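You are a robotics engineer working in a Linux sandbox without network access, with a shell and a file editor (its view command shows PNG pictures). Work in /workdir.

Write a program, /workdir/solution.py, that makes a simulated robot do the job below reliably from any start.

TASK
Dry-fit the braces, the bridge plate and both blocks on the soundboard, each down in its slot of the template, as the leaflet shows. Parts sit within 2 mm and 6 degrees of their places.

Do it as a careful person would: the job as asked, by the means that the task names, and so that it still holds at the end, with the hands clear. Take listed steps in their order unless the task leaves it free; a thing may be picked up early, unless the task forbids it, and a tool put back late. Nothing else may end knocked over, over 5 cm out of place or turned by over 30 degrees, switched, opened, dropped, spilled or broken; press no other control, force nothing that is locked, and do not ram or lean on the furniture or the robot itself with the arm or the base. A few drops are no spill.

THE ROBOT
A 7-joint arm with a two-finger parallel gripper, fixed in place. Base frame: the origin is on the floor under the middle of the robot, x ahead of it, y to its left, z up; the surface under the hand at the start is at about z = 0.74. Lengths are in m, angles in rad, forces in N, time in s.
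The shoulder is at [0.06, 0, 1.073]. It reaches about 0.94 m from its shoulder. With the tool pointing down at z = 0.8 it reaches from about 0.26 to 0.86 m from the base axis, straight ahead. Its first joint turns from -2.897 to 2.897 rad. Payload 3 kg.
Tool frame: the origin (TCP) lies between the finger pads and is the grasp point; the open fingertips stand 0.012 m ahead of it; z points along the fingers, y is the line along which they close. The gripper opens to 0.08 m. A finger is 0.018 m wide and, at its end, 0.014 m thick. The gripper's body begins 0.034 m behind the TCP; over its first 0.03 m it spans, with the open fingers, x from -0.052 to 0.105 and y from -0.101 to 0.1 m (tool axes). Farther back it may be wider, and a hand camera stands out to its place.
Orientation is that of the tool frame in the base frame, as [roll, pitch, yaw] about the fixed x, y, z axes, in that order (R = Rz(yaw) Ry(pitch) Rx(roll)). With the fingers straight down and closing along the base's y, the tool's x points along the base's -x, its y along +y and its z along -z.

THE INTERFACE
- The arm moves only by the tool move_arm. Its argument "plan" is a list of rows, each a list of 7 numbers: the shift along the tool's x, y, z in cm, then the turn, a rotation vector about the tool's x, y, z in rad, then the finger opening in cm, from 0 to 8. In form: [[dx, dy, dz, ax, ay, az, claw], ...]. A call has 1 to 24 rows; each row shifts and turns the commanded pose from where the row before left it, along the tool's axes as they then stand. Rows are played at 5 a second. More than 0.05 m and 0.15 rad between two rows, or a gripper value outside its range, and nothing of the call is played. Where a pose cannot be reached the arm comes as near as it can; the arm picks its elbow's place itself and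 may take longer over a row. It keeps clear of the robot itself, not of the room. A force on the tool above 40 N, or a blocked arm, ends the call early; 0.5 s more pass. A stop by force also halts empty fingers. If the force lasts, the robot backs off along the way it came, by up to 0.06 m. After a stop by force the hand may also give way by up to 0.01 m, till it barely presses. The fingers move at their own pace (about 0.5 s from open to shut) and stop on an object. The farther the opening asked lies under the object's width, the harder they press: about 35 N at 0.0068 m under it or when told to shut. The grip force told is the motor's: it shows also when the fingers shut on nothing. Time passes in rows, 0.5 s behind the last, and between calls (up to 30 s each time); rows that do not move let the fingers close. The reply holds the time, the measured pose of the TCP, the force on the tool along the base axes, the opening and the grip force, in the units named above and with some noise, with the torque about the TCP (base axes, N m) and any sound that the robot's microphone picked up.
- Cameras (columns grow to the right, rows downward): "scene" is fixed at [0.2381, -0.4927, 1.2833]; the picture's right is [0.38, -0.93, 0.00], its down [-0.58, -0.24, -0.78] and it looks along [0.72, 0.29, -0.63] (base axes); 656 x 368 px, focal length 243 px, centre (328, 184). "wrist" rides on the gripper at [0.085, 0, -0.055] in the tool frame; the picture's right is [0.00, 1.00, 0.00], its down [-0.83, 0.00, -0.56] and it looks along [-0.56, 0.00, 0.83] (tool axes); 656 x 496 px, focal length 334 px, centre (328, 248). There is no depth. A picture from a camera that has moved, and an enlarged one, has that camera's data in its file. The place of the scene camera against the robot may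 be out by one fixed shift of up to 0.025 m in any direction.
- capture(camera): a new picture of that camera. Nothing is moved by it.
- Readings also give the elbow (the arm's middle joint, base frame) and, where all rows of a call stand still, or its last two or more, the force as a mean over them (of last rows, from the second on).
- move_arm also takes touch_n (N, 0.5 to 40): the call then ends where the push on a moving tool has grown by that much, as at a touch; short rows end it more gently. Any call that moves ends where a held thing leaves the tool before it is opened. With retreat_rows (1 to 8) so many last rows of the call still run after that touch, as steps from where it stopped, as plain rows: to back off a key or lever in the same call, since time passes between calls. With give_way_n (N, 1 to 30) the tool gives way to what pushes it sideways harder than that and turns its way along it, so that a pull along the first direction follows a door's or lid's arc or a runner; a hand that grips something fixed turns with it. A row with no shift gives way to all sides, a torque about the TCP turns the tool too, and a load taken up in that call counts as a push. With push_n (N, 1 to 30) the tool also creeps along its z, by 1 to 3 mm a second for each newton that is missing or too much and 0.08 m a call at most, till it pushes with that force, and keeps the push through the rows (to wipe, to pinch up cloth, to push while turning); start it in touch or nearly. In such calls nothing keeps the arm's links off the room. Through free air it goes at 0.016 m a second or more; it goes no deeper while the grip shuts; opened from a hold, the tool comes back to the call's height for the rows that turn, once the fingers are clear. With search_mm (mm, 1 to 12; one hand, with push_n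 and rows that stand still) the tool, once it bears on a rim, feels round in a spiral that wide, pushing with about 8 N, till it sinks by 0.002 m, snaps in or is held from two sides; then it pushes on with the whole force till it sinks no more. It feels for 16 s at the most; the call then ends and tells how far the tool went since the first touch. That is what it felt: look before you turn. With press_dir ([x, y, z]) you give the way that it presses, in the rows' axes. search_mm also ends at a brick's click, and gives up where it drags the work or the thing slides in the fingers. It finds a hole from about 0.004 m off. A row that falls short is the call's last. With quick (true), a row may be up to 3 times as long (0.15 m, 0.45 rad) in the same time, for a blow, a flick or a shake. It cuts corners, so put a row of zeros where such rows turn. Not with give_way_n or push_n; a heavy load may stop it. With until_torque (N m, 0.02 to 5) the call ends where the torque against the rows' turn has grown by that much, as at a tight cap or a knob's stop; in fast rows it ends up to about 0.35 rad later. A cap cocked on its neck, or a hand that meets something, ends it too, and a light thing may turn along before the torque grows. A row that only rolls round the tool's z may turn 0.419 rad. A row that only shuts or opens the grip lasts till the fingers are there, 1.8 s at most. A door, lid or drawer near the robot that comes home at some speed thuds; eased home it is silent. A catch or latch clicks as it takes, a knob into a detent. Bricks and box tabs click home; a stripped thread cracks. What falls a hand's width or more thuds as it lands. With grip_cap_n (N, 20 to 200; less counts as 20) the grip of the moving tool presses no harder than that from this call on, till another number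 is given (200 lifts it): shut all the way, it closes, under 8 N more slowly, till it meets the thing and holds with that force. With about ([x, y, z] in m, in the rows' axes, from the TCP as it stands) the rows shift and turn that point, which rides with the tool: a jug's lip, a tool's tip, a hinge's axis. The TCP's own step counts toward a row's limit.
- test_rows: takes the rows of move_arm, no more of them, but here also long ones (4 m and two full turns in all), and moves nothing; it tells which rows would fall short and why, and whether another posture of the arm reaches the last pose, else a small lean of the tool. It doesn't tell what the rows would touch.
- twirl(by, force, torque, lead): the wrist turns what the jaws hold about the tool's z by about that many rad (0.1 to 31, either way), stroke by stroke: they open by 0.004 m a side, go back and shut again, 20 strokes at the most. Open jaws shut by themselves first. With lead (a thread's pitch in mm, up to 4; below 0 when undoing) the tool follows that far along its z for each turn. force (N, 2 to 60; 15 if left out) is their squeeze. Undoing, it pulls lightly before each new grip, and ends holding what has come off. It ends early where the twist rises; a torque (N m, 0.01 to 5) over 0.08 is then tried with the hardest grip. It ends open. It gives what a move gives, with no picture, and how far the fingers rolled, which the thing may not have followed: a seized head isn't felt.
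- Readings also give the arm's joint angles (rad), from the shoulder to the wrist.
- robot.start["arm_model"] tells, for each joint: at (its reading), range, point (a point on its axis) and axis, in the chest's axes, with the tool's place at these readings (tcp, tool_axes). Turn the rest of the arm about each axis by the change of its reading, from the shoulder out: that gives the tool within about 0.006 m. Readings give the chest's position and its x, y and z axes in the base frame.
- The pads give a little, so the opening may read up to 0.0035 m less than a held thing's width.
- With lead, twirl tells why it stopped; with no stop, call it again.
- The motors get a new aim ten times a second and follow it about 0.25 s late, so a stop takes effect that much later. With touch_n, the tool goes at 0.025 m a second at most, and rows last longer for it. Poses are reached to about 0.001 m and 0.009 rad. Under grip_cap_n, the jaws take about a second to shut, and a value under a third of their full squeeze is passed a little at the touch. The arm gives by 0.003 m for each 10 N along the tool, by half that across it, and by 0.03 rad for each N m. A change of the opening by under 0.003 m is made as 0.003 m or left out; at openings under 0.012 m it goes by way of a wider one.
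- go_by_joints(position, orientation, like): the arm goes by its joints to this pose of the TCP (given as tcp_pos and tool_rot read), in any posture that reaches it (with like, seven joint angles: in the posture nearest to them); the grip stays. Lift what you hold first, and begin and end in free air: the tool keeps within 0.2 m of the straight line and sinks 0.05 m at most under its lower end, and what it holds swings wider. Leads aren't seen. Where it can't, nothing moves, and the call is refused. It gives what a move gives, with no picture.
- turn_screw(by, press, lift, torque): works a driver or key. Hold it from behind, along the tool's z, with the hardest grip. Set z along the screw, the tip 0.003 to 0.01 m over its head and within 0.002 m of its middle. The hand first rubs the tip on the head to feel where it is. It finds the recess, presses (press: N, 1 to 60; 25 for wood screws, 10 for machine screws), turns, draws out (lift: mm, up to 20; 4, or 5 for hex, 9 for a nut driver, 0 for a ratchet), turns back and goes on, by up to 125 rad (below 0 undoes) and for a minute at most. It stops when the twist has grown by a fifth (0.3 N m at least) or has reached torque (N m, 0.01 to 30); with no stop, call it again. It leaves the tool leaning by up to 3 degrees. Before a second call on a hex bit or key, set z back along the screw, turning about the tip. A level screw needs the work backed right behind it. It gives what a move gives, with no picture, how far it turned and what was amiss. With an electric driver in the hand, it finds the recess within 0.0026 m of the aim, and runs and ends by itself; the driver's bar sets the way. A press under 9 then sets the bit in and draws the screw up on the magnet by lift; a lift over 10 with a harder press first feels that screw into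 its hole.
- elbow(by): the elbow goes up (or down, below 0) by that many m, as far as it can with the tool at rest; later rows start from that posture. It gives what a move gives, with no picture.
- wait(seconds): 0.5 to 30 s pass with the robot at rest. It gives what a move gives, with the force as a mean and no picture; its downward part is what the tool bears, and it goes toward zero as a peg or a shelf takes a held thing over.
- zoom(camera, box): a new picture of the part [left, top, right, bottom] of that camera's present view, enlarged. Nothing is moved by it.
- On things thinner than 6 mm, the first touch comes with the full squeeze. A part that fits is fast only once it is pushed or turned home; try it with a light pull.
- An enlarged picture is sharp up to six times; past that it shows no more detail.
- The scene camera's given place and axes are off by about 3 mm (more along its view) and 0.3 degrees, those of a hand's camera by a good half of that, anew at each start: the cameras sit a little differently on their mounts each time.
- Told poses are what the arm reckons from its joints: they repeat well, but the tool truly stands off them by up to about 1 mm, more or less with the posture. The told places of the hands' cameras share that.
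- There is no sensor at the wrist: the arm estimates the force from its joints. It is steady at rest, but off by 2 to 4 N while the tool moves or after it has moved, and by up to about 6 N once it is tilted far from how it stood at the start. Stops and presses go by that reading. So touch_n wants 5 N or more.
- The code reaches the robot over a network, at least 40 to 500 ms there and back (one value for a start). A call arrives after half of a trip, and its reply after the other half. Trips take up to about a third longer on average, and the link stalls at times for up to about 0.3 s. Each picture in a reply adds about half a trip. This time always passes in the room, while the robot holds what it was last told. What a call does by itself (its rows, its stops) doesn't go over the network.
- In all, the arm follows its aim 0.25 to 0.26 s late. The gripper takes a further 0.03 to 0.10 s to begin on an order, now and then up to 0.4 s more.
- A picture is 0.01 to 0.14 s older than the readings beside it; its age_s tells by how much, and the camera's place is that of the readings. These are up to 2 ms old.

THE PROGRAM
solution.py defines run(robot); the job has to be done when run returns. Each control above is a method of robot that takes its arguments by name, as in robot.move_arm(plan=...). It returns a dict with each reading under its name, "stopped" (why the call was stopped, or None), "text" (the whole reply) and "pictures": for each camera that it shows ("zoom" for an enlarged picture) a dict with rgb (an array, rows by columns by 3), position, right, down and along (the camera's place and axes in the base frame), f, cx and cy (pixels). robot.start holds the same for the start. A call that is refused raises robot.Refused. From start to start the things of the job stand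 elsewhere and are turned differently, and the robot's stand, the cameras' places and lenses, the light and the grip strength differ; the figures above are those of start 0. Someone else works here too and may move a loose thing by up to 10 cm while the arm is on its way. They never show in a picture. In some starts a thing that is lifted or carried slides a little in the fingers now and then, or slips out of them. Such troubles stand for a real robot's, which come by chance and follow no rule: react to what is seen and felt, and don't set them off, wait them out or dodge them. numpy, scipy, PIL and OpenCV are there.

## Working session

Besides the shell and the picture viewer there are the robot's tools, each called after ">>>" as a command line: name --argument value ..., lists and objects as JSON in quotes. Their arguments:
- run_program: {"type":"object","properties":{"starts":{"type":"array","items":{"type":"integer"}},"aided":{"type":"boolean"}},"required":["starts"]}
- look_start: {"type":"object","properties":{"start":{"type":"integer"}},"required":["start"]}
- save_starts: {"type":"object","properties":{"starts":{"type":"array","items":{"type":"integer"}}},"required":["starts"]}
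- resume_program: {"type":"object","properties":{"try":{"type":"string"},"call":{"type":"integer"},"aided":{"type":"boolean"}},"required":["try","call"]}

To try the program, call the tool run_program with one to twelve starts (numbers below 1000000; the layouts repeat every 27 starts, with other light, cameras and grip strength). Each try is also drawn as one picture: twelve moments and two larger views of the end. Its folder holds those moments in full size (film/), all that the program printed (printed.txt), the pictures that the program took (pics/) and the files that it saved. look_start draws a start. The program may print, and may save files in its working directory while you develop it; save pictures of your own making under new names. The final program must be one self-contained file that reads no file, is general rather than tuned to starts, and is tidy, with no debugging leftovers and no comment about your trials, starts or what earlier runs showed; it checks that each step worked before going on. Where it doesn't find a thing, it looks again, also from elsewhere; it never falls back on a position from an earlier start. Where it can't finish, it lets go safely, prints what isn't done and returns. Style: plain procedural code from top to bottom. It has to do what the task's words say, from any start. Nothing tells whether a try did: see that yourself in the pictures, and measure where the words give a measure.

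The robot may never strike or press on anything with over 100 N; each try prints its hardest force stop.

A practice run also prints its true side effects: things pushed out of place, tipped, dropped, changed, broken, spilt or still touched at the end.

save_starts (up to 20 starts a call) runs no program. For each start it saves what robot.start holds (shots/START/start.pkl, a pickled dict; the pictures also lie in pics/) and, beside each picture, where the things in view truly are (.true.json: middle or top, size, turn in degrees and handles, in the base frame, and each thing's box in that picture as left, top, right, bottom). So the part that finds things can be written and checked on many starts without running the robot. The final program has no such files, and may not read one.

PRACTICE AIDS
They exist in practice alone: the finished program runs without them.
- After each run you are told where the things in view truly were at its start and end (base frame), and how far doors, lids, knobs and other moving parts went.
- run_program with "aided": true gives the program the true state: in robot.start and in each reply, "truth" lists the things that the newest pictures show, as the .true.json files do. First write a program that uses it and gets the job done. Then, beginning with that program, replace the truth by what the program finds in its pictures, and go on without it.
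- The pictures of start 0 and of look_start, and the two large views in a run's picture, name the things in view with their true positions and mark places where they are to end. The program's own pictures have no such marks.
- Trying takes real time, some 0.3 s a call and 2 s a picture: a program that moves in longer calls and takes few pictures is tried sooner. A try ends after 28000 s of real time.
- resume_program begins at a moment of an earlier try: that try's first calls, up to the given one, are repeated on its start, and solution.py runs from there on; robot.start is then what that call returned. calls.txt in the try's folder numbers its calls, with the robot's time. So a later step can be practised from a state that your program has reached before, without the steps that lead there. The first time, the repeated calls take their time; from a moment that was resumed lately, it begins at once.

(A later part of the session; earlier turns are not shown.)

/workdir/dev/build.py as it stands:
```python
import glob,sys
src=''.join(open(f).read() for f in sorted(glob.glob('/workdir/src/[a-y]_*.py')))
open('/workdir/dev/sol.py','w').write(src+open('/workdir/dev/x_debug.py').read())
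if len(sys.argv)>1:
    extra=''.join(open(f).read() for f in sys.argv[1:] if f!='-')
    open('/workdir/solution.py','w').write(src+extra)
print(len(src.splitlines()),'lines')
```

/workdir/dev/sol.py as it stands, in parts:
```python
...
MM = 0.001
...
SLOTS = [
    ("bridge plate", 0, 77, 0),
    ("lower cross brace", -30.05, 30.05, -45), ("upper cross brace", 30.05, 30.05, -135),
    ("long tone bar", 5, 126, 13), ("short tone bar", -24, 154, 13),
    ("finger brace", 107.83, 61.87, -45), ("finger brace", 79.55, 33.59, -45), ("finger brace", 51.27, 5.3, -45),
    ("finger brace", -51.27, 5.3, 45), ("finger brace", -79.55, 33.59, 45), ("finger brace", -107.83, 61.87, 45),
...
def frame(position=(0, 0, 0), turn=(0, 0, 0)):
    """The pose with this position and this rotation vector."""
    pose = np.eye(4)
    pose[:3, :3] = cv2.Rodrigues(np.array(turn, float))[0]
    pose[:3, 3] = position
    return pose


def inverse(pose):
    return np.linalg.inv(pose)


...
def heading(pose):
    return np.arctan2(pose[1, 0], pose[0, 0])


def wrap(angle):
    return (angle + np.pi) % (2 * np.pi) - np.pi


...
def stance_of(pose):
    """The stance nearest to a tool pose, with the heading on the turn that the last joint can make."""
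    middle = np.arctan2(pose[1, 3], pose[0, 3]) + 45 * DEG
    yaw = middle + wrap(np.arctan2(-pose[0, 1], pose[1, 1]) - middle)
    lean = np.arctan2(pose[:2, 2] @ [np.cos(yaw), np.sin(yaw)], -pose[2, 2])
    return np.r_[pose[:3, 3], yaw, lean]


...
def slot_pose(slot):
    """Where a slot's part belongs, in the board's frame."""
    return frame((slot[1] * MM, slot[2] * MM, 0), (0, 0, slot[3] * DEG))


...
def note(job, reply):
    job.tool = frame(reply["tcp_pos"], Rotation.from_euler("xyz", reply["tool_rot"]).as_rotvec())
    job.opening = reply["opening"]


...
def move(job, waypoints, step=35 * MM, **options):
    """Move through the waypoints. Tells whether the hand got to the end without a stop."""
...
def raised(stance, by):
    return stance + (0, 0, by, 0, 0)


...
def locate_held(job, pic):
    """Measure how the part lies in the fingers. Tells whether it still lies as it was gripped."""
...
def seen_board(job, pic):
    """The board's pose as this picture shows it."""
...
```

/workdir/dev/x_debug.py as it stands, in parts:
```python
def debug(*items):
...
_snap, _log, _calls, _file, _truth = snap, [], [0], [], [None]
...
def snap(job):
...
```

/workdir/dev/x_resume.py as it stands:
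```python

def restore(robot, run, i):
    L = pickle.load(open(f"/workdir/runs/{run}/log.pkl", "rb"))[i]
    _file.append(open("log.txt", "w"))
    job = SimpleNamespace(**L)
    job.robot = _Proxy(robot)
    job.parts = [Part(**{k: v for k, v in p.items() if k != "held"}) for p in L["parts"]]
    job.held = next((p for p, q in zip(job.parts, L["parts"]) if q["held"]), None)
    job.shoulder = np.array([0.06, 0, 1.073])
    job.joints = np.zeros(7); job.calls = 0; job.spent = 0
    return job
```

```bash
cd /workdir; grep -E "^(EXP|held|board|\[)" runs/025_start1/log.txt | cut -c1-200; grep -A12 "pic 30" runs/022_start1/log.txt | cut -c1-130
```

```text
held [-0.9 0.3 0.0 | -0.0 -0.0 -0.2] 0.62 1.00 [1 1]
board [0.4 -0.3 -0.6 | 0.1 -0.1 0.0] 81
EXP 0 0 [0.1 -0.3 4.8 | -0.1 -0.2 -0.0] [-0.3 -0.5 0.8 | -0.1 -0.2 -0.1] [-1.  0.  1.]
EXP -3 0 [-2.6 0.4 5.2 | -0.3 0.4 -0.0] [-2.5 -0.2 1.4 | -0.3 0.4 -0.1] [0. 0. 1.]
EXP -2.20 0 [-2.8 -0.3 5.4 | -0.0 -0.2 0.4] [-2.2 -0.0 -0.3 | -0.2 0.1 0.3] [ 0. -0.  4.]
EXP -1.60 0 [-1.3 0.0 4.8 | -0.0 -0.2 -0.0] [-1.4 -0.1 -0.4 | -0.0 -0.0 -0.0] [0. 1. 2.]
EXP -1 0 [-1.4 -0.1 4.5 | -0.0 -0.2 -0.0] [-1.3 -0.5 -0.6 | -0.1 0.1 -0.0] [0. 0. 4.]
EXP -0.50 0 [-0.6 0.2 5.2 | -0.1 -0.2 -0.0] [-0.8 -0.4 1.6 | -0.1 -0.2 -0.0] [-0.  0.  1.]
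EXP 0.50 0 [0.7 -0.0 5.0 | -0.3 0.4 -0.0] [1.4 0.2 2.0 | -0.2 -0.0 -0.0] [-0.  0.  2.]
EXP 1 0 [1.0 0.2 5.3 | 0.4 0.1 -0.0] [1.0 -0.1 2.3 | -0.2 -0.1 -0.0] [1. 1. 1.]
EXP 1.60 0 [1.7 0.3 4.3 | -0.2 -0.0 -0.0] [1.9 0.2 2.1 | -0.2 -0.1 -0.0] [0. 1. 1.]
EXP 2.20 0 [1.7 0.5 5.0 | 0.3 -0.0 -0.0] [1.8 -0.1 2.4 | -0.2 -0.2 -0.0] [ 0. -1.  1.]
EXP 0 -2.20 [0.7 -2.5 4.8 | 0.0 0.2 0.0] [0.1 -2.5 3.3 | 0.0 0.5 0.0] [0. 0. 0.]
EXP 0 -1.60 [-0.1 -1.6 4.8 | -0.1 -0.3 0.0] [0.2 -0.9 2.9 | -0.0 -0.2 -0.0] [ 0. -0.  1.]
EXP 0 -1 [0.3 -1.0 4.9 | -0.0 -0.2 -0.0] [0.3 -1.0 2.8 | -0.0 -0.2 -0.0] [1. 0. 2.]
EXP 0 1 [-0.4 0.7 5.2 | -0.2 0.4 -0.0] [-0.4 0.7 2.6 | -0.2 0.4 -0.0] [1. 1. 1.]
EXP 0 1.60 [0.4 1.8 5.2 | -0.1 -0.2 -0.0] [-0.2 1.0 3.0 | -0.1 -0.2 -0.0] [ 0. -1.  2.]
EXP 0 2.20 [0.5 2.9 5.5 | -0.1 -0.2 -0.0] [0.6 2.5 3.5 | -0.1 -0.0 -0.0] [-0. -0.  2.]
held [1.3 0.4 -0.0 | -0.0 -0.0 -0.1] 0.65 1.00 [1 1]
[{'name': 'short tone bar', 'centre': [0.642, 0.17, 0.786], 'size': [0.12, 0.007, 0.013], 'yaw': 13.0, 'tilt': 0, 'foot_top_z': [0.779, 0.792]}]
  pic 30
held [-0.9 0.4 0.0 | -0.0 0.0 -0.1] 0.63 1.00 [1 1]
board [0.5 -0.1 -0.5 | 0.1 -0.0 0.0] 81
    #158 t=399.8 move 3  -> [642.9 169.4 795.3] op=6.1 g=27 F=[-0. -1.  1.]  
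    #159 t=404.9 move 19 {'touch_n': 8} -> [642.9 169.2 780. ] op=6.1 g=27 F=[-0. -1.  0.] STOP stopped in row 19: the force on th
    #160 t=406.0 move 1  -> [643.4 170.  780.9] op=6.1 g=27 F=[-0.  0. -1.]  
down [0.2 0.7 1.6 | 0.0 0.2 0.3] 0.68
    #161 t=407.6 move 1  -> [643.  169.5 780.8] op=13.3 g=0 F=[ 0.  0. -1.]  
    #162 t=409.5 move 5  -> [643.3 169.1 825.1] op=13.3 g=0 F=[-1.  1.  1.]  
    #163 t=410.6 move 1  -> [643.3 168.9 825.4] op=70.4 g=0 F=[-1.  1.  1.]  
  pic 31
board [0.3 -0.4 -0.3 | 0.1 -0.0 -0.0] 78
seated [2.4 0.0 0.1 | -0.0 -0.0 0.4] 2.43 0.95 1.00
```

```bash
cd /workdir && cat > dev/x_exp.py <<'E'

def run(robot):
    job = restore(robot, "022_start1", 30)
    part = job.held; goal0 = job.board @ slot_pose(SLOTS[4])
    if abs(wrap(heading(goal0) - heading(job.tool @ job.grip))) > 1: goal0 = goal0 @ frame(turn=(0, 0, np.pi))
    pic = snap(job); locate_held(job, pic)
    goal = seen_board(job, pic) @ inverse(job.board) @ goal0
    def tr():
        snap(job); t = [t for t in _truth[0] if t["name"] == "short tone bar"][0]; return t["centre"], t["foot_top_z"], t["tilt"]
    for mode, dx, dy in [(m, x, y) for x, y in [(0,0),(0.8,1),(-3.5,-1),(-1.5,1.5)] for m in ("push", "wig", "search")]:
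        aim = goal @ frame((dx*MM, dy*MM, 0))
        stance = stance_of(aim @ inverse(job.grip))
        move(job, [raised(stance, 9*MM)], 3*MM)
        move(job, [raised(stance, 5*MM)], MM)
        move(job, [raised(stance, -2*MM)], MM, touch_n=8)
        z0 = (job.tool[2, 3] - stance[2]) / MM
        if mode == "push":
            move(job, [raised(stance, -5*MM)], 0.5*MM)
        elif mode == "wig":
            move(job, [stance_of(aim @ frame(np.array(p) * MM) @ inverse(job.grip)) for p in [(0,0,-2),(3,0,-3),(0,2,-3),(-3,0,-3),(0,-2,-3),(3,0,-3),(0,0,-3)]], 1.3*MM)
        else:
            r = job.robot.move_arm(plan=[[0,0,0,0,0,0,0]]*3, push_n=12, search_mm=3); note(job, r); job.aim, job.stance = job.tool, stance_of(job.tool)
            debug("   ", r["stopped"], r["text"].splitlines()[-4:-2])
        r = job.robot.wait(seconds=0.5); note(job, r)
        debug("EXP", mode, dx, dy, z0, inverse(goal) @ job.tool @ job.grip, np.round(r["force"], 0), tr())
        move(job, [raised(stance, 8*MM)], 3*MM)
E
python3 dev/build.py dev/x_debug.py dev/x_resume.py dev/x_exp.py
```

```text
1194 lines
```

>>> resume_program --try "022_start1" --call 157 --aided true

```text
start 1: the program ran to its end; ended at 576 s after 85 calls; force stops 0; side effects: br tone short is still touched; picture: runs/026_start1/film.png
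truly, at the start (base frame, m): lower cross brace middle [0.714, 0.295, 0.748], turned 4.0 degrees; upper cross brace middle [0.743, 0.351, 0.747], turned 0.0 degrees; transverse bar middle [0.656, 0.399, 0.747], turned 0.0 degrees; long tone bar middle [0.678, 0.431, 0.746], turned 2.0 degrees; short tone bar middle [0.771, 0.495, 0.746], turned 32.0 degrees; finger brace middle [0.461, -0.182, 0.746], turned -29.0 degrees; finger brace middle [0.531, -0.242, 0.746], turned 20.0 degrees; finger brace middle [0.457, -0.241, 0.746], turned 0.0 degrees; finger brace middle [0.664, -0.251, 0.746], turned 17.0 degrees; finger brace middle [0.476, -0.331, 0.746], turned -19.0 degrees; finger brace middle [0.57, -0.283, 0.746], turned -20.0 degrees; cedar brace middle [0.57, -0.358, 0.745], turned 2.0 degrees; cedar brace middle [0.657, -0.362, 0.745], turned -1.0 degrees; cedar brace middle [0.515, -0.402, 0.745], turned 34.0 degrees; cedar brace middle [0.715, -0.304, 0.745], turned -16.0 degrees; neck block middle [0.753, -0.245, 0.774], turned -95.0 degrees
truly, at the end (base frame, m): lower cross brace middle [0.635, 0.045, 0.768], turned -45.0 degrees; upper cross brace middle [0.695, 0.045, 0.768], turned -135.0 degrees; transverse bar middle [0.656, 0.399, 0.747], turned 0.0 degrees; long tone bar middle [0.67, 0.142, 0.768], turned 13.0 degrees; short tone bar middle [0.642, 0.172, 0.774], turned 13.0 degrees; finger brace middle [0.461, -0.182, 0.746], turned -29.0 degrees; finger brace middle [0.531, -0.242, 0.746], turned 20.0 degrees; finger brace middle [0.457, -0.241, 0.746], turned 0.0 degrees; finger brace middle [0.664, -0.251, 0.746], turned 17.0 degrees; finger brace middle [0.476, -0.331, 0.746], turned -19.0 degrees; finger brace middle [0.57,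 -0.283, 0.746], turned -20.0 degrees; cedar brace middle [0.57, -0.358, 0.745], turned 2.0 degrees; cedar brace middle [0.657, -0.362, 0.745], turned -1.0 degrees; cedar brace middle [0.515, -0.402, 0.745], turned 34.0 degrees; cedar brace middle [0.715, -0.304, 0.745], turned -16.0 degrees; neck block middle [0.423, 0.415, 0.774], turned -90.0 degrees
```

```bash
cd /workdir; grep -E "^(EXP|held|    [^#]|STOP)" runs/026_start1/log.txt | cut -c1-300
```

```text
held [-0.8 0.3 0.0 | -0.0 -0.0 -0.2] 0.62 1.00 [1 1]
EXP push 0 0 0.62 [-0.7 -0.2 0.3 | -0.2 0.1 -0.0] [-6. -1. 14.] ([0.642, 0.17, 0.768], [0.761, 0.776], 1)
EXP wig 0 0 2.42 [-0.3 0.2 2.0 | -0.2 0.2 -0.1] [-7. -1. 13.] ([0.642, 0.17, 0.768], [0.761, 0.776], 1)
STOP<3: it sank and bears again, or is held from t>
    stopped in row 3: it sank and bears again, or is held from two sides; the commanded pose is now the measured one ['the tool went since the first touch: [-0.0018, -0.0007, -0.0014]', 'chest position: [0.0, 0.0, 1.0729]']
EXP search 0 0 2.32 [-2.0 -0.8 0.8 | -0.2 -0.0 0.2] [1. 1. 1.] ([0.641, 0.169, 0.767], [0.761, 0.774], 0)
EXP push 0.80 1 3.01 [1.2 0.4 2.2 | 0.0 -0.0 -0.1] [-1. -2. 17.] ([0.643, 0.17, 0.769], [0.761, 0.777], 2)
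EXP wig 0.80 1 2.81 [2.9 0.3 2.1 | -0.3 -0.6 -0.3] [ 1. -2.  9.] ([0.645, 0.171, 0.769], [0.761, 0.777], 2)
STOP<3: it sank and bears again, or is held from t>
    stopped in row 3: it sank and bears again, or is held from two sides; the commanded pose is now the measured one ['the tool went since the first touch: [-0.0024, -0.0023, -0.002]', 'chest position: [0.0, 0.0, 1.0729]']
EXP search 0.80 1 2.81 [-1.7 -0.5 0.5 | 0.8 0.1 -0.3] [-0.  1. -0.] ([0.641, 0.169, 0.767], [0.761, 0.774], 1)
EXP push -3.50 -1 1.72 [-1.9 -0.5 0.3 | 0.1 -0.4 0.3] [ 0.  1. 12.] ([0.641, 0.169, 0.767], [0.761, 0.774], 0)
EXP wig -3.50 -1 2.02 [-2.2 -1.1 0.6 | -0.4 -0.2 0.3] [5. 4. 7.] ([0.641, 0.169, 0.767], [0.761, 0.774], 0)
STOP<3: it sank and bears again, or is held from t>
    stopped in row 3: it sank and bears again, or is held from two sides; the commanded pose is now the measured one ['the tool went since the first touch: [0.0006, 0.0012, 0.0]', 'chest position: [0.0, 0.0, 1.0729]']
EXP search -3.50 -1 0.82 [-2.0 0.0 0.9 | -0.5 0.4 -0.1] [-0. -0.  1.] ([0.641, 0.17, 0.767], [0.761, 0.774], 0)
EXP push -1.50 1.50 3.91 [-0.3 1.7 3.6 | 0.0 -0.2 0.0] [-6. -2. 20.] ([0.642, 0.172, 0.77], [0.764, 0.777], 1)
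EXP wig -1.50 1.50 3.31 [-1.9 0.2 0.4 | -0.3 0.2 0.1] [-3. -3. 10.] ([0.641, 0.17, 0.767], [0.761, 0.774], 0)
STOP<3: it sank and bears again, or is held from t>
    stopped in row 3: it sank and bears again, or is held from two sides; the commanded pose is now the measured one ['the tool went since the first touch: [0.0002, -0.0026, -0.003]', 'chest position: [0.0, 0.0, 1.0729]']
EXP search -1.50 1.50 3.51 [-1.8 -0.5 0.5 | -0.3 0.6 0.5] [-1.  0.  1.] ([0.641, 0.169, 0.767], [0.761, 0.774], 0)
```

```bash
cd /workdir; ls; wc -l src/*; cat src/a_const.py src/b_geom.py src/c_pic.py
```

```text
dev
pics
runs
shots
solution.py
src
src_v1
start0
   99 src/a_const.py
   93 src/b_geom.py
  106 src/c_pic.py
   49 src/d_board.py
  223 src/d_parts.py
  138 src/e_move.py
   64 src/f_cal.py
  109 src/g_plan.py
  137 src/h_hand.py
  176 src/i_job.py
 1194 total
"""Dry-fit the braces, the bridge plate and the blocks of a guitar top in their template.

Everything is found with the wrist camera. Poses are 4x4 matrices in the base frame. The board's
frame lies on the soundboard at the crossing of the X brace, with y toward the tail. A part's frame
lies in the middle of its underside, with x along it. A "stance" is the hand's x, y, z, heading and
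lean; at lean 0 the fingers point down, and the camera rides behind them and looks along the heading.
"""
from dataclasses import dataclass
from itertools import product
from types import SimpleNamespace

import cv2
import numpy as np
from scipy.ndimage import gaussian_filter1d
from scipy.optimize import least_squares
from scipy.spatial.transform import Rotation

MM = 0.001
DEG = np.pi / 180

# The parts: length, width and height in mm. The notches of the cross braces lie toward their +x.
SIZES = {
    "cross brace": (255, 8, 15), "lower cross brace": (255, 8, 15), "upper cross brace": (255, 8, 15),
    "long tone bar": (165, 7, 13), "short tone bar": (120, 7, 13), "finger brace": (48, 7, 12),
    "transverse bar": (180, 11, 15), "cedar brace": (36, 10, 11),
    "bridge plate": (152, 30, 3), "neck block": (58, 30, 68), "tail block": (58, 18, 68),
}
LYING = " on its side"          # such a part's frame has z up, and its underside faces +y
SIZES |= {kind + LYING: (length, height, width) for kind, (length, width, height) in SIZES.items()}
PLATE_OUTLINE = [(76, 15), (-76, 15), (-76, 12), (-49, -15), (49, -15), (76, 12)]
PALE_WOOD = ("cross brace", "long tone bar", "short tone bar", "finger brace", "transverse bar", "bridge plate")
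RED_WOOD = ("cedar brace", "neck block", "tail block")
NOTCH_AT = 42.5 * MM
RISER = 13 * MM                 # the plate waits on a rest of this height
RISER_SPAN = [(-43, 43), (-20, 20), (-13, 0)]

# The template's slots in the leaflet's order: part, x and y in mm, direction in degrees.
SLOTS = [
    ("bridge plate", 0, 77, 0),
    ("lower cross brace", -30.05, 30.05, -45), ("upper cross brace", 30.05, 30.05, -135),
    ("long tone bar", 5, 126, 13), ("short tone bar", -24, 154, 13),
    ("finger brace", 107.83, 61.87, -45), ("finger brace", 79.55, 33.59, -45), ("finger brace", 51.27, 5.3, -45),
    ("finger brace", -51.27, 5.3, 45), ("finger brace", -79.55, 33.59, 45), ("finger brace", -107.83, 61.87, 45),
    ("transverse bar", 0, -122, 0),
    ("cedar brace", 52, -91, 90), ("cedar brace", -52, -91, 90),
    ("cedar brace", 57, -153, 0), ("cedar brace", -57, -153, 0),
    ("neck block", 0, -172, 0), ("tail block", 0, 207, 0),
]
TEMPLATE = 3 * MM               # thickness of the template
BOARD = 21 * MM                 # height of the soundboard's face over the bench
LINE_OUT = 1.68 * MM            # a dark line runs this far outside each part's place
BOARD_SPAN = [(-157, 157), (-210, 241), (-21, 3)]
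BODY = [(25, -187), (63, -175), (83, -165), (98, -150), (104, -135), (106, -115), (103, -95), (96, -75),
        (89, -55), (88, -41), (91, -25), (101, -5), (116, 15), (129, 35), (137, 55), (142, 75), (143.5, 105),
        (139, 135), (131, 155), (117, 175), (94, 195), (72, 205), (45, 213), (0, 218)]
SOUNDHOLE = (0, -72, 35)

# The hand, in the tool frame.
TIP = 12 * MM
CAMERA_AT = np.array([85, 0, -55]) * MM
CAMERA_TILT = 0.597
FINGER_SHAPE = [        # convex pieces, in mm, with y from the pad's face
    [(x, y, z) for x in (-9.6, 9.6) for y, z in ((0.5, 11), (11, 12), (0.5, -4), (15, -7))],
    [(x, y, z) for x, y, z in [(11, 7, -4), (11, 15, -4), (13, 10, -34), (13, 28, -22), (13, 28, -34)]
     for x in (-x, x)],
]
HAND_SPANS = [          # boxes in mm: body, camera, its bracket, connector, flange, wrist
    [(-22, 22), (-102, 102), (-60, -33)], [(-32, 32), (-104, 104), (-105, -52)],
    [(75, 117), (-22, 22), (-100, -51)], [(0, 100), (-22, 22), (-110, -66)],
    [(-55, 0), (-20, 20), (-88, -47)], [(-46, 46), (-46, 46), (-260, -100)],
]
WRIST_BACK, WRIST_ASIDE, ARM_REACH = 0.207, 0.088, 0.709
LEANS = np.array([0, -8, 8, -16, 16, -24, 24, 30, -32, -40]) * DEG
TWIST_RANGE = (-110 * DEG, 200 * DEG)

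# What the hand keeps out of, in the board's frame, in mm: the wall beyond the tail, the back wall,
# the pedal board with its pedals, and the leaflet, which leans back from behind the board.
FURNITURE = [
    [(-700, 500), (620, 700), (-21, 900)], [(420, 500), (-1200, 700), (-21, 900)],
    [(80, 230), (-1200, -494), (-21, 10)], [(81, 230), (-1200, -502), (-21, 85)],
]
LEAFLET_PLACE = [(160, 400), (-200, 220), (-21, -20)]
PARKING = [(-300, 150), (-480, 540)]
LEAFLET_FOOT, LEAFLET_LEAN, LEAFLET_SPAN = 178 * MM, 28 * DEG, [(0, 60), (-290, 370), (0, 310)]

CELL = 1.5 * MM         # grid of the views from above
RESTING = [5 * MM, 5 * MM, 0.2 * MM, 1e-4, 1e-4, 0.1]       # how far a first guess of a pose may be off
IN_HAND = [3 * MM, MM, 0.02 * MM, 1e-4, 1e-4, 0.01]
FALLEN = [8 * MM, 8 * MM, 3 * MM, 0.03, 0.05, 0.2]
HOVER = 55 * MM
IN_VIEW = 81 * MM       # the camera sees the end of a held part up to this far behind the fingers

ATTEMPTS = 9

# Views of the bench: the point looked at in the board's frame and its distance in mm, heading and tilt in degrees.
SURVEY = [(0, -350, 360, -90, 15), (0, 420, 340, 90, 25), (-220, -100, 330, 0, 10), (170, -350, 280, -20, 25),
          (-120, -420, 280, 0, 10), (100, 400, 340, 20, 15), (-200, 300, 340, 0, 10), (150, -420, 260, -90, 30),
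          (200, -300, 300, 140, 5), (0, 480, 260, 90, 15)]
BOARD_VIEWS = [(0, 20, 330, 0, 10), (0, 100, 220, 0, 15), (0, -110, 220, 0, 15)]


# ---------------------------------------------------------------- geometry

def frame(position=(0, 0, 0), turn=(0, 0, 0)):
    """The pose with this position and this rotation vector."""
    pose = np.eye(4)
    pose[:3, :3] = cv2.Rodrigues(np.array(turn, float))[0]
    pose[:3, 3] = position
    return pose


def inverse(pose):
    return np.linalg.inv(pose)


def apply(pose, points):
    return np.asarray(points, float) @ pose[:3, :3].T + pose[:3, 3]


def heading(pose):
    return np.arctan2(pose[1, 0], pose[0, 0])


def wrap(angle):
    return (angle + np.pi) % (2 * np.pi) - np.pi


def tool_pose(stance):
    return frame(stance[:3], (0, 0, stance[3])) @ frame(turn=(0, np.pi - stance[4], 0))


def stance_of(pose):
    """The stance nearest to a tool pose, with the heading on the turn that the last joint can make."""
    middle = np.arctan2(pose[1, 3], pose[0, 3]) + 45 * DEG
    yaw = middle + wrap(np.arctan2(-pose[0, 1], pose[1, 1]) - middle)
    lean = np.arctan2(pose[:2, 2] @ [np.cos(yaw), np.sin(yaw)], -pose[2, 2])
    return np.r_[pose[:3, 3], yaw, lean]


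def span_corners(span):
    return np.array([(x, y, z) for x in span[0] for y in span[1] for z in span[2]]) * MM


def family(kind):
    """The name that a part goes by before its notch and the way it lies are known."""
    return kind.removesuffix(LYING).removeprefix("lower ").removeprefix("upper ")


def footprint(kind):
    """The outline of a part's underside, counter-clockwise."""
    length, width, _ = SIZES[kind]
    if kind == "bridge plate":
        return np.array(PLATE_OUTLINE) * MM
    return np.array([(length, width), (-length, width), (-length, -width), (length, -width)]) * MM / 2


def corners(kind):
    """The corners of a part. Braces have tapered ends and bevelled tops."""
    length, width, height = SIZES[kind]
    if LYING in kind:
        return apply(frame((0, width * MM / 2, height * MM / 2), (np.pi / 2, 0, 0)), corners(kind.removesuffix(LYING)))
    if kind == "bridge plate" or "block" in kind:
        return np.array([(x, y, z) for x, y in footprint(kind) for z in (0, height * MM)])
    side = width / 2
    return np.array([(end * x, flank * y, z) for end in (-1, 1) for flank in (-1, 1)
                     for x, top in ((length / 2, 4.4), (length / 2 - min(45, 0.255 * length), height))
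                     for y, z in ((side, 0), (side, top - 1.5), (side - 1.2, top))]) * MM


def slot_pose(slot):
    """Where a slot's part belongs, in the board's frame."""
    return frame((slot[1] * MM, slot[2] * MM, 0), (0, 0, slot[3] * DEG))


def template_lines():
    """Points on the template's dark lines, and the lines' directions, in the board's frame."""
    outlines = [apply(slot_pose(s), np.pad(footprint(s[0]), ((0, 0), (0, 1))))[:, :2] for s in SLOTS]
    points, directions = [], []
    for outline in outlines:
        others = [(o / MM).astype(np.float32) for o in outlines if o is not outline]
        for a, b in zip(outline, np.roll(outline, -1, 0)):
            length = np.linalg.norm(b - a)
            along = (b - a) / length
            for s in np.linspace(MM, length - MM, max(3, int(length / (3 * MM)))):
                p = a + s * along + LINE_OUT * np.array([along[1], -along[0]])
                if all(cv2.pointPolygonTest(o, tuple(p / MM), True) < -4 for o in others):
                    points.append((*p, TEMPLATE))
                    directions.append((*along, 0))
    return np.array(points), np.array(directions)


LINE_POINTS, LINE_DIRECTIONS = template_lines()


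# ---------------------------------------------------------------- pictures

def develop(job, shot):
    """A wrist picture with its corrected camera, its colours and the pixels that the fingers leave free."""
    told = frame(shot["position"])
    left, _, right = np.linalg.svd(np.column_stack([shot["right"], shot["down"], shot["along"]]))
    told[:3, :3] = left @ right
    rgb = shot["rgb"].astype(np.float32) * job.white
    light = cv2.GaussianBlur(rgb.sum(2), (0, 0), 0.8) + 20
    pic = SimpleNamespace(told=told, camera=told @ job.mount, f=shot["f"], centre=np.array([shot["cx"], shot["cy"]]),
                          rgb=rgb, light=light, chroma=(rgb[..., 0] - rgb[..., 2]) / light, tool=job.tool)
    half = job.opening / MM / 2
    fingers = [apply(job.tool, np.array([(x, side * (half + y), z) for x, y, z in piece]) * MM)
               for side in (-1, 1) for piece in FINGER_SHAPE]
    pic.free = ~cover(pic, fingers, 3)
    return pic


def snap(job):
    return develop(job, job.robot.capture(camera="wrist")["pictures"]["wrist"])


def project(pic, points):
    local = apply(inverse(pic.camera), points)
    return local[..., :2] / np.maximum(local[..., 2:], 5 * MM) * pic.f + pic.centre


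def cast(pic, points, height):
    """Where the camera's rays through these points meet a level plane."""
    eye = pic.camera[:3, 3]
    rays = points - eye
    return eye + rays * (height - eye[2]) / np.minimum(rays[..., 2:], -MM)


def sample(image, pixels):
    """The image's values at these pixel places; 0 outside of it."""
    at = np.clip(pixels, -9, 9999).astype(np.float32).reshape(len(pixels), -1, 2) - 0.5
    values = cv2.remap(image.astype(np.float32, copy=False), at, None, cv2.INTER_LINEAR)
    return values.reshape(pixels.shape[:-1] + image.shape[2:])


def paint(mask, outlines, grow=0):
    """Fill the convex hull of each set of pixel places, grown by some pixels."""
    for outline in outlines:
        hull = cv2.convexHull(np.round((np.clip(outline, -3000, 3000) - 0.5) * 8).astype(np.int32))
        cv2.fillConvexPoly(mask, hull, 1, shift=3)
        if grow:
            cv2.polylines(mask, [hull], True, 1, 2 * grow, shift=3)
    return mask


def cover(pic, bodies, grow=0):
    """The pixels that convex bodies hide."""
    return paint(np.zeros(pic.chroma.shape, np.uint8), [project(pic, b) for b in bodies], grow) > 0


def from_above(pic, image, corner, cells, cell):
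    """The image as it lies on a level plane: columns along x and rows along y from a corner."""
    x, y = np.meshgrid(np.arange(cells[0]) + 0.5, np.arange(cells[1]) + 0.5)
    return sample(image, project(pic, corner + cell * np.dstack([x, y, 0 * x])))


def search_across(pic, image, points, directions, reach, order):
    """Look across model lines for the strongest fall (order 1) or dark line (order 2) of an image.

    Gives the search directions, the offsets in pixels, and the values before, at and behind each find.
    """
    pixels = project(pic, points)
    tangent = project(pic, points + MM * directions) - pixels
    normals = tangent[:, ::-1] * (1, -1) / (np.linalg.norm(tangent, axis=1, keepdims=True) + 1e-9)
    span = np.clip(reach * pic.f / np.linalg.norm(points - pic.camera[:3, 3], axis=1), 2, 60)[:, None]
    steps = np.arange(-span.max() - 5, span.max() + 5, 0.25)
    profile = sample(image, pixels[:, None] + steps[:, None] * normals[:, None])
    response = gaussian_filter1d(profile, 4.5, axis=1, order=order) * (-1) ** order
    best = np.argmax(np.where(abs(steps) <= span, response * (1 - 0.4 * (steps / span) ** 2), -np.inf), 1)
    rows = np.arange(len(best))
    low, peak, high = (response[rows, best + k] for k in (-1, 0, 1))
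    between = np.clip((low - high) / (2 * np.minimum(low - 2 * peak + high, -1e-9)), -1, 1)
    return normals, steps[best] + 0.25 * between, [profile[rows, best + k] for k in (-12, 0, 12)]


def fit_pose(pic, pose, spread, reaches, measure):
    """Move a pose till a model's lines lie on what measure(pose, reach) finds in the picture.

    spread tells how far it may be off in each of its own six freedoms. Gives the pose and the
    remaining miss, in pixels, of each model point in view (infinite where nothing was found).
    """
    change, miss = np.zeros(6), np.zeros(0)
    for reach in reaches:
        now = pose @ frame(change[:3], change[3:])
        points, normals, offsets, found = measure(now, reach)
        if found.sum() < 4:
            return now, np.full(len(points), np.inf)
        pixels = project(pic, apply(now, points))
        slopes = np.column_stack([((project(pic, apply(now @ frame(e[:3], e[3:]), points)) - pixels) * normals).sum(1)
                                  for e in np.eye(6) * 1e-5]) / 1e-5
        step = np.zeros(6)
        for scale in np.geomspace(max(2, reach * 1500), max(0.5, reach * 300), 5):
            weights = found / (1 + ((offsets - slopes @ step) / scale) ** 2)
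            step = np.linalg.solve(slopes.T * weights @ slopes + np.diag(np.power(spread, -2.0)),
                                   slopes.T * weights @ offsets - change / np.square(spread))
        change += step
        miss = np.where(found, abs(offsets - slopes @ step), np.inf)
    return pose @ frame(change[:3], change[3:]), miss
```

```bash
cd /workdir; cat src/d_board.py src/d_parts.py
```

```text
# ---------------------------------------------------------------- finding the template

def match_soundboard(pic, around, radius, turns, cell):
    """Find the pale guitar outline near a point. Gives the board's pose and how well it matches."""
    count = int(2 * (radius + 0.26) / cell)
    corner = around - (count * cell / 2, count * cell / 2, 0)
    seen = from_above(pic, pic.free, corner, (count, count), cell) > 0.99
    light = np.log(from_above(pic, pic.rgb[..., 1], corner, (count, count), cell) + 10)
    light = (light - light[seen].mean()) * seen if seen.any() else 0 * light
    seen, size = seen.astype(np.float32), int(0.52 / cell)
    outline = np.array([(x, y, 0) for x, y in BODY] + [(-x, y, 0) for x, y in BODY[::-1]]) * MM
    best = (-1, None)
    for turn in turns:
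        turned = frame((size / 2 * cell, size / 2 * cell, 0), (0, 0, turn))
        body = np.zeros((size, size), np.float32)
        cv2.fillPoly(body, [np.int32((apply(turned, outline)[:, :2] / cell - 0.5) * 8)], 1, shift=3)
        rim = cv2.dilate(body, np.ones((int(0.02 / cell) | 1,) * 2))
        hole = np.int32((apply(turned, np.r_[SOUNDHOLE[:2], 0] * MM)[:2] / cell - 0.5) * 8)
        cv2.circle(body, tuple(map(int, hole)), int(SOUNDHOLE[2] * MM / cell * 8), 0, -1, shift=3)
        n, n_body, total, total_body, squares = (
            cv2.matchTemplate(image, kernel, cv2.TM_CCORR)
            for image, kernel in ((seen, rim), (seen, body), (light, rim), (light, body), (light ** 2, rim)))
        n = np.maximum(n, 1)
        variances = (squares - total ** 2 / n) * (n_body - n_body ** 2 / n)
        score = (total_body - total * n_body / n) / np.sqrt(np.maximum(variances, 1)) * (n > 0.45 * rim.sum())
        _, value, _, at = cv2.minMaxLoc(score)
        if value > best[0]:
            best = (value, frame(corner + cell * np.array([*at, 0])) @ turned)
    return best[::-1]


def fit_template(pic, board, hidden, spread, reaches):
    """Fit the template's dark lines. Gives the board's pose and how many line points agree with it."""
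    light = np.log(pic.rgb[..., 0] + 10)
    pixels = project(pic, apply(board, LINE_POINTS))
    view = sample(pic.free & ~hidden, pixels[:, None] + [(-6, -6), (6, 6), (0, 0)]).min(1) > 0.99
    points, directions = LINE_POINTS[view], LINE_DIRECTIONS[view]
    if len(points) < 20:
        return board, 0

    def measure(pose, reach):
        normals, offsets, (before, line, behind) = search_across(
            pic, light, apply(pose, points), directions @ pose[:3, :3].T, reach, 2)
        return points, normals, offsets, np.minimum(before, behind) - line > 0.04

    pose, miss = fit_pose(pic, board, spread, reaches, measure)
    return pose, int((miss < 0.7).sum())


# ---------------------------------------------------------------- finding the parts

@dataclass(eq=False)
class Part:
    kind: str
    pose: np.ndarray
    slot: tuple = None      # the slot that it sits in
    seen: object = None     # the last picture that showed it
    stray: bool = False     # whether it rests on anything else than the flat bench


def body(part):
    return apply(part.pose, corners(part.kind))


def outline_points(pic, kind, pose):
    """Points along a part's outline in the picture and the outline's directions, in the part's frame."""
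    shape = corners(kind)
    pixels = project(pic, apply(pose, shape))
    hull = cv2.convexHull(pixels.astype(np.float32), returnPoints=False).ravel()
    points, directions = [], []
    for a, b in zip(hull, np.roll(hull, -1)):
        edge = shape[b] - shape[a]
        count = int(min(np.linalg.norm(pixels[b] - pixels[a]) / 2.5, np.linalg.norm(edge) / MM, 40) + 0.7)
        points += [shape[a] + (k + 0.5) / count * edge for k in range(count)]
        directions += [edge / np.linalg.norm(edge)] * count
    return np.reshape(points, (-1, 3)), np.reshape(directions, (-1, 3))


def wood_edges(pic, points, directions, reach):
    """Where the wood ends across these outline points: the normals, the offsets, and whether it ends there at all."""
    normals, offsets, (inside, _, outside) = search_across(pic, pic.chroma, points, directions, reach, 1)
    # Colour bleeds into shadows, so the edge is set where the wood's share of the light is half.
    at = project(pic, points)[:, None] + (offsets[:, None] + np.arange(-3, 3.1, 0.5))[..., None] * normals[:, None]
    wood = (sample(pic.chroma, at) - outside[:, None]) * sample(pic.light, at)
    offsets += np.clip(wood / np.maximum(wood[:, :1], 1), 0, 1).sum(1) / 2 - 3.25
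    return normals, offsets, (inside - outside > 0.04) & (inside > 0.08)


def fit_part(pic, kind, pose, hidden, spread, reaches, lowest=-1):
    """Fit a part's outline, from a lowest height up, to the edges of the wood's colour.

    Gives the pose, the share of the outline that is in view, and the share of that which agrees.
    """
    clear = cv2.erode((pic.free & ~hidden).astype(np.float32), np.ones((3, 3)), borderValue=0)
    share = [0.0]

    def measure(now, reach):
        points, directions = outline_points(pic, kind, now)
        view = points[:, 2] > lowest
        if view.any():
            view &= sample(clear, project(pic, apply(now, points))) > 0.99
        if not view.any():
            return points[view], None, None, view[view]
        share[0] = view.mean()
        return points[view], *wood_edges(pic, apply(now, points[view]), directions[view] @ now[:3, :3].T, reach)

    pose, miss = fit_pose(pic, pose, spread, reaches, measure)
    allowed = 1.2 + 0.4 * MM * pic.f / np.linalg.norm(pose[:3, 3] - pic.camera[:3, 3])
    return pose, share[0], (miss < allowed).mean() if len(miss) else 0.0


def wood_patches(job, pic, hidden, red, level, strength, join):
    """The patches of red or of pale wood as they lie on a level, seen from above.

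    Gives the patches as masks of a grid, the grid's cells that are in view and its corner.
    """
    r, g, b = cv2.split(cv2.GaussianBlur(pic.rgb, (0, 0), 1))
    hue = (r - g) / np.maximum(r - b, 1)
    low, high = (0.56, 0.88) if red else (0.2, 0.56)
    rows, columns = np.indices(hidden.shape)
    rays = np.dstack([columns - pic.centre[0], rows - pic.centre[1], 0 * rows + pic.f]) @ pic.camera[:3, :3].T
    steep = rays[..., 2] < -0.5 * np.linalg.norm(rays, axis=2)
    corner, cells = apply(job.board, (0, 0, level)) - (0.38, 0.55, 0), (int(0.72 / CELL), int(1.15 / CELL))
    seen = from_above(pic, pic.free & steep & ~hidden, corner, cells, CELL) > 0.99
    wood = seen & (from_above(pic, (pic.chroma > strength) & (hue > low) & (hue < high), corner, cells, CELL) > 0.5)
    count, labels = cv2.connectedComponents(cv2.dilate(np.uint8(wood), np.ones((join, join))))
    large = np.flatnonzero(np.bincount(labels[wood], minlength=count) > 80)
    return [wood & (labels == label) for label in large], seen, corner


def patch_middle(patch, corner):
    return corner + CELL * np.r_[np.argwhere(patch).mean(0)[::-1], 0]


def best_matches(pic, patch, seen, corner, kinds, plate_lift, least_length):
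    """The kinds and poses whose outlines cover most of a patch of wood and least else, seen from above."""
    cells = np.argwhere(patch)[:, ::-1]
    low, high = np.maximum(cells.min(0) - 25, 0), cells.max(0) + 26
    window = np.s_[low[1]:high[1], low[0]:high[0]]
    worth = np.where(patch[window], 1, -1.0 * seen[window]).astype(np.float32)
    middle = patch_middle(patch, corner)
    best = {}
    for kind in kinds:
        length, shape, plate = SIZES[kind][0] * MM, corners(kind), kind == "bridge plate"
        foot = corner[2] + plate_lift * plate
        waist = foot + SIZES[kind][2] * MM / 2
        for yaw in np.arange(0, 2 * np.pi if plate or LYING in kind else np.pi, 5 * MM / length):
            if np.ptp(cells @ [np.cos(yaw), np.sin(yaw)]) * CELL < least_length * length:
                continue
            pose = frame((*cast(pic, middle, waist)[:2], foot), (0, 0, yaw))
            outline = cast(pic, apply(pose, shape), corner[2])[:, :2]
            width, height = np.int32(np.ptp(outline, axis=0) / CELL) + 1
            if height > worth.shape[0] or width > worth.shape[1]:
                continue
            mask = paint(np.zeros((height, width), np.float32), [(outline - outline.min(0)) / CELL])
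            _, score, _, at = cv2.minMaxLoc(cv2.matchTemplate(worth, mask, cv2.TM_CCORR))
            key = kind, LYING in kind and yaw >= np.pi
            if score > max(best.get(key, [0])[0], 0.3 * mask.sum()):
                shift = corner[:2] + (low + at) * CELL - outline.min(0)
                pose[:2, 3] = cast(pic, middle + (*shift, 0), waist)[:2]
                best[key] = (score, kind, pose)
    ranked = sorted(best.values(), key=lambda b: -b[0])
    return [b[1:] for b in ranked if b[0] > 0.75 * ranked[0][0]]


def end_signs(pic, kind, pose, hidden):
    """For both ends of a part: 1 if the wood ends there, -1 if it doesn't, 0 if that can't be seen."""
    length, _, height = np.array(SIZES[kind]) * MM
    side = 10 * MM * (kind == "bridge plate")
    spots = np.array([[(end * (length / 2 + past), side, min(height, 4 * MM)) for past in (-6 * MM, 6 * MM)]
                      for end in (-1, 1)])
    pixels = project(pic, apply(pose, spots))
    seen = sample(pic.free & ~hidden, pixels).min(1) > 0.99
    inside, beyond = sample(pic.chroma, pixels).T
    beyond *= ~(sample(cover(pic, [apply(pose, corners(kind))], 2), pixels[:, 1]) > 0)
    return seen * np.where(inside > beyond + 0.04, 1, -1)


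def explained(job, pic, *more):
    """The pixels of the known parts, of the leaflet, of the plate's rest and of some more bodies."""
    bodies = [body(p) for p in job.parts if p is not job.held] + [apply(job.board, span_corners(LEAFLET_PLACE))]
    if job.riser is not None:
        bodies.append(apply(job.riser, span_corners(RISER_SPAN)))
    return cover(pic, bodies + list(more), 2)


def find_new_parts(job, pic):
    """Explain the wood on the bench that no known part accounts for."""
    hidden = explained(job, pic, apply(job.board, span_corners(BOARD_SPAN)))
    for kinds in (RED_WOOD, PALE_WOOD):
        patches, seen, corner = wood_patches(job, pic, hidden, kinds is RED_WOOD, -BOARD, 0.09, 3)
        for patch in patches:
            for _ in range(4):
                lift = RISER * (job.riser is None)
                guesses = best_matches(pic, patch, seen, corner, kinds, lift, 0.75) if patch.sum() > 80 else []
                if not guesses:
                    break
                fits = [(kind, *fit_part(pic, kind, pose, hidden, RESTING, [6 * MM, 4 * MM, 2 * MM, 2 * MM]))
                        for kind, pose in guesses]
                kind, pose, share, agree = max(fits, key=lambda f: f[3] + 0.1 * (f is fits[0]))
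                outline = cover(pic, [apply(pose, corners(kind))], 2)
                patch &= from_above(pic, outline, corner, seen.shape[::-1], CELL) == 0
                whole = share > 0.8 if "block" in kind else end_signs(pic, kind, pose, hidden).min() > 0
                if whole and share > 0.6 and agree > 0.7:
                    job.parts.append(Part(kind, pose, seen=pic))
                    hidden |= outline


def over_board(job, point):
    low, high = np.array(BOARD_SPAN).T * MM
    return bool(np.all(abs(apply(inverse(job.board), point) - (low + high) / 2)[:2] < (high - low)[:2] / 2))


def stray_patches(job, pic, kind, near):
    """The unexplained patches of a part's colour, on the bench or on the template, the nearest first."""
    red, found = kind in RED_WOOD, []
    for level in (-BOARD, TEMPLATE):
        patches, seen, corner = wood_patches(job, pic, explained(job, pic), red, level, 0.2 if red else 0.14, 15)
        found += [(patch_middle(p, corner), p, seen, corner) for p in patches
                  if over_board(job, patch_middle(p, corner)) == (level > 0)]
    return sorted(found, key=lambda f: np.linalg.norm(f[0][:2] - near[:2]))


def fit_stray(job, pic, kind, near):
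    """The part of this kind next to a place, however it lies, and how well its outline agrees."""
    best = (None, 0)
    for middle, *patch in stray_patches(job, pic, kind, near)[:1]:
        plate, hidden = kind == "bridge plate", explained(job, pic)
        for lift in (0, RISER) if plate and job.riser is None else (0,):
            for guess, pose in best_matches(pic, *patch, [kind] if plate else [kind, kind + LYING], lift, 0.5):
                for spread, doubt in ((RESTING, 0), (FALLEN, 0.15)):
                    fit, share, agree = fit_part(pic, guess, pose, hidden, spread, [8 * MM, 4 * MM, 2 * MM, MM])
                    fit[2, 3] += max(0, pose[2, 3] - apply(fit, corners(guess))[:, 2].min())
                    debug("  stray", guess, lift, inverse(job.board) @ fit, share, agree)
                    if share > 0.4 and agree - doubt > best[1]:
                        clear = spread is RESTING and agree > 0.75 and not over_board(job, middle)
                        best = (Part(guess, fit, seen=pic, stray=not clear), agree - doubt)
    return best


def update_parts(job, pic):
    """Check the loose parts that a picture shows well, forget those that are gone and add new ones."""
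    for part in [p for p in job.parts if not (p.slot or p.stray)]:
        ray = part.pose[:3, 3] - pic.camera[:3, 3]
        if ray[2] > -0.4 * np.linalg.norm(ray) or apply(inverse(pic.camera), body(part))[:, 2].min() < 15 * MM:
            continue
        others = [body(p) for p in job.parts if p is not part]
        hidden = cover(pic, [apply(job.board, span_corners(BOARD_SPAN))] + others, 2)
        pose, share, agree = fit_part(pic, part.kind, part.pose, hidden, RESTING, [4 * MM, 2 * MM, 1.5 * MM])
        if share < 0.35:
            continue
        if agree < 0.55 or ("block" not in part.kind and end_signs(pic, part.kind, pose, hidden).min() < 0):
            job.parts.remove(part)
        elif agree > 0.7:
            part.pose, part.seen = pose, pic
    find_new_parts(job, pic)


def notch_side(pic, part):
    """A cross brace's kind and the end (1 or -1) that its notch lies toward, or None if that isn't clear."""
    _, width, height = np.array(SIZES[part.kind]) * MM
    near = np.sign(apply(inverse(part.pose), pic.camera[:3, 3])[1]) * width / 2
    colour, left = pic.rgb[..., 0] - pic.rgb[..., 2], {}
    for kind, y, z in (("lower cross brace", -near, 0.72 * height), ("upper cross brace", near, 0.25 * height)):
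        for end in (1, -1):
            spots = [(end * NOTCH_AT + x * MM, y, z) for x in (-1.5, 0, 1.5, -14, -10, 10, 14)]
            values = sample(colour, project(pic, apply(part.pose, spots)))
            left[kind, end] = values[:3].mean() / max(np.median(values[3:]), 1)
    first, second = sorted(left, key=left.get)[:2]
    return first if left[first] < 0.55 and left[second] > left[first] + 0.25 else None
```

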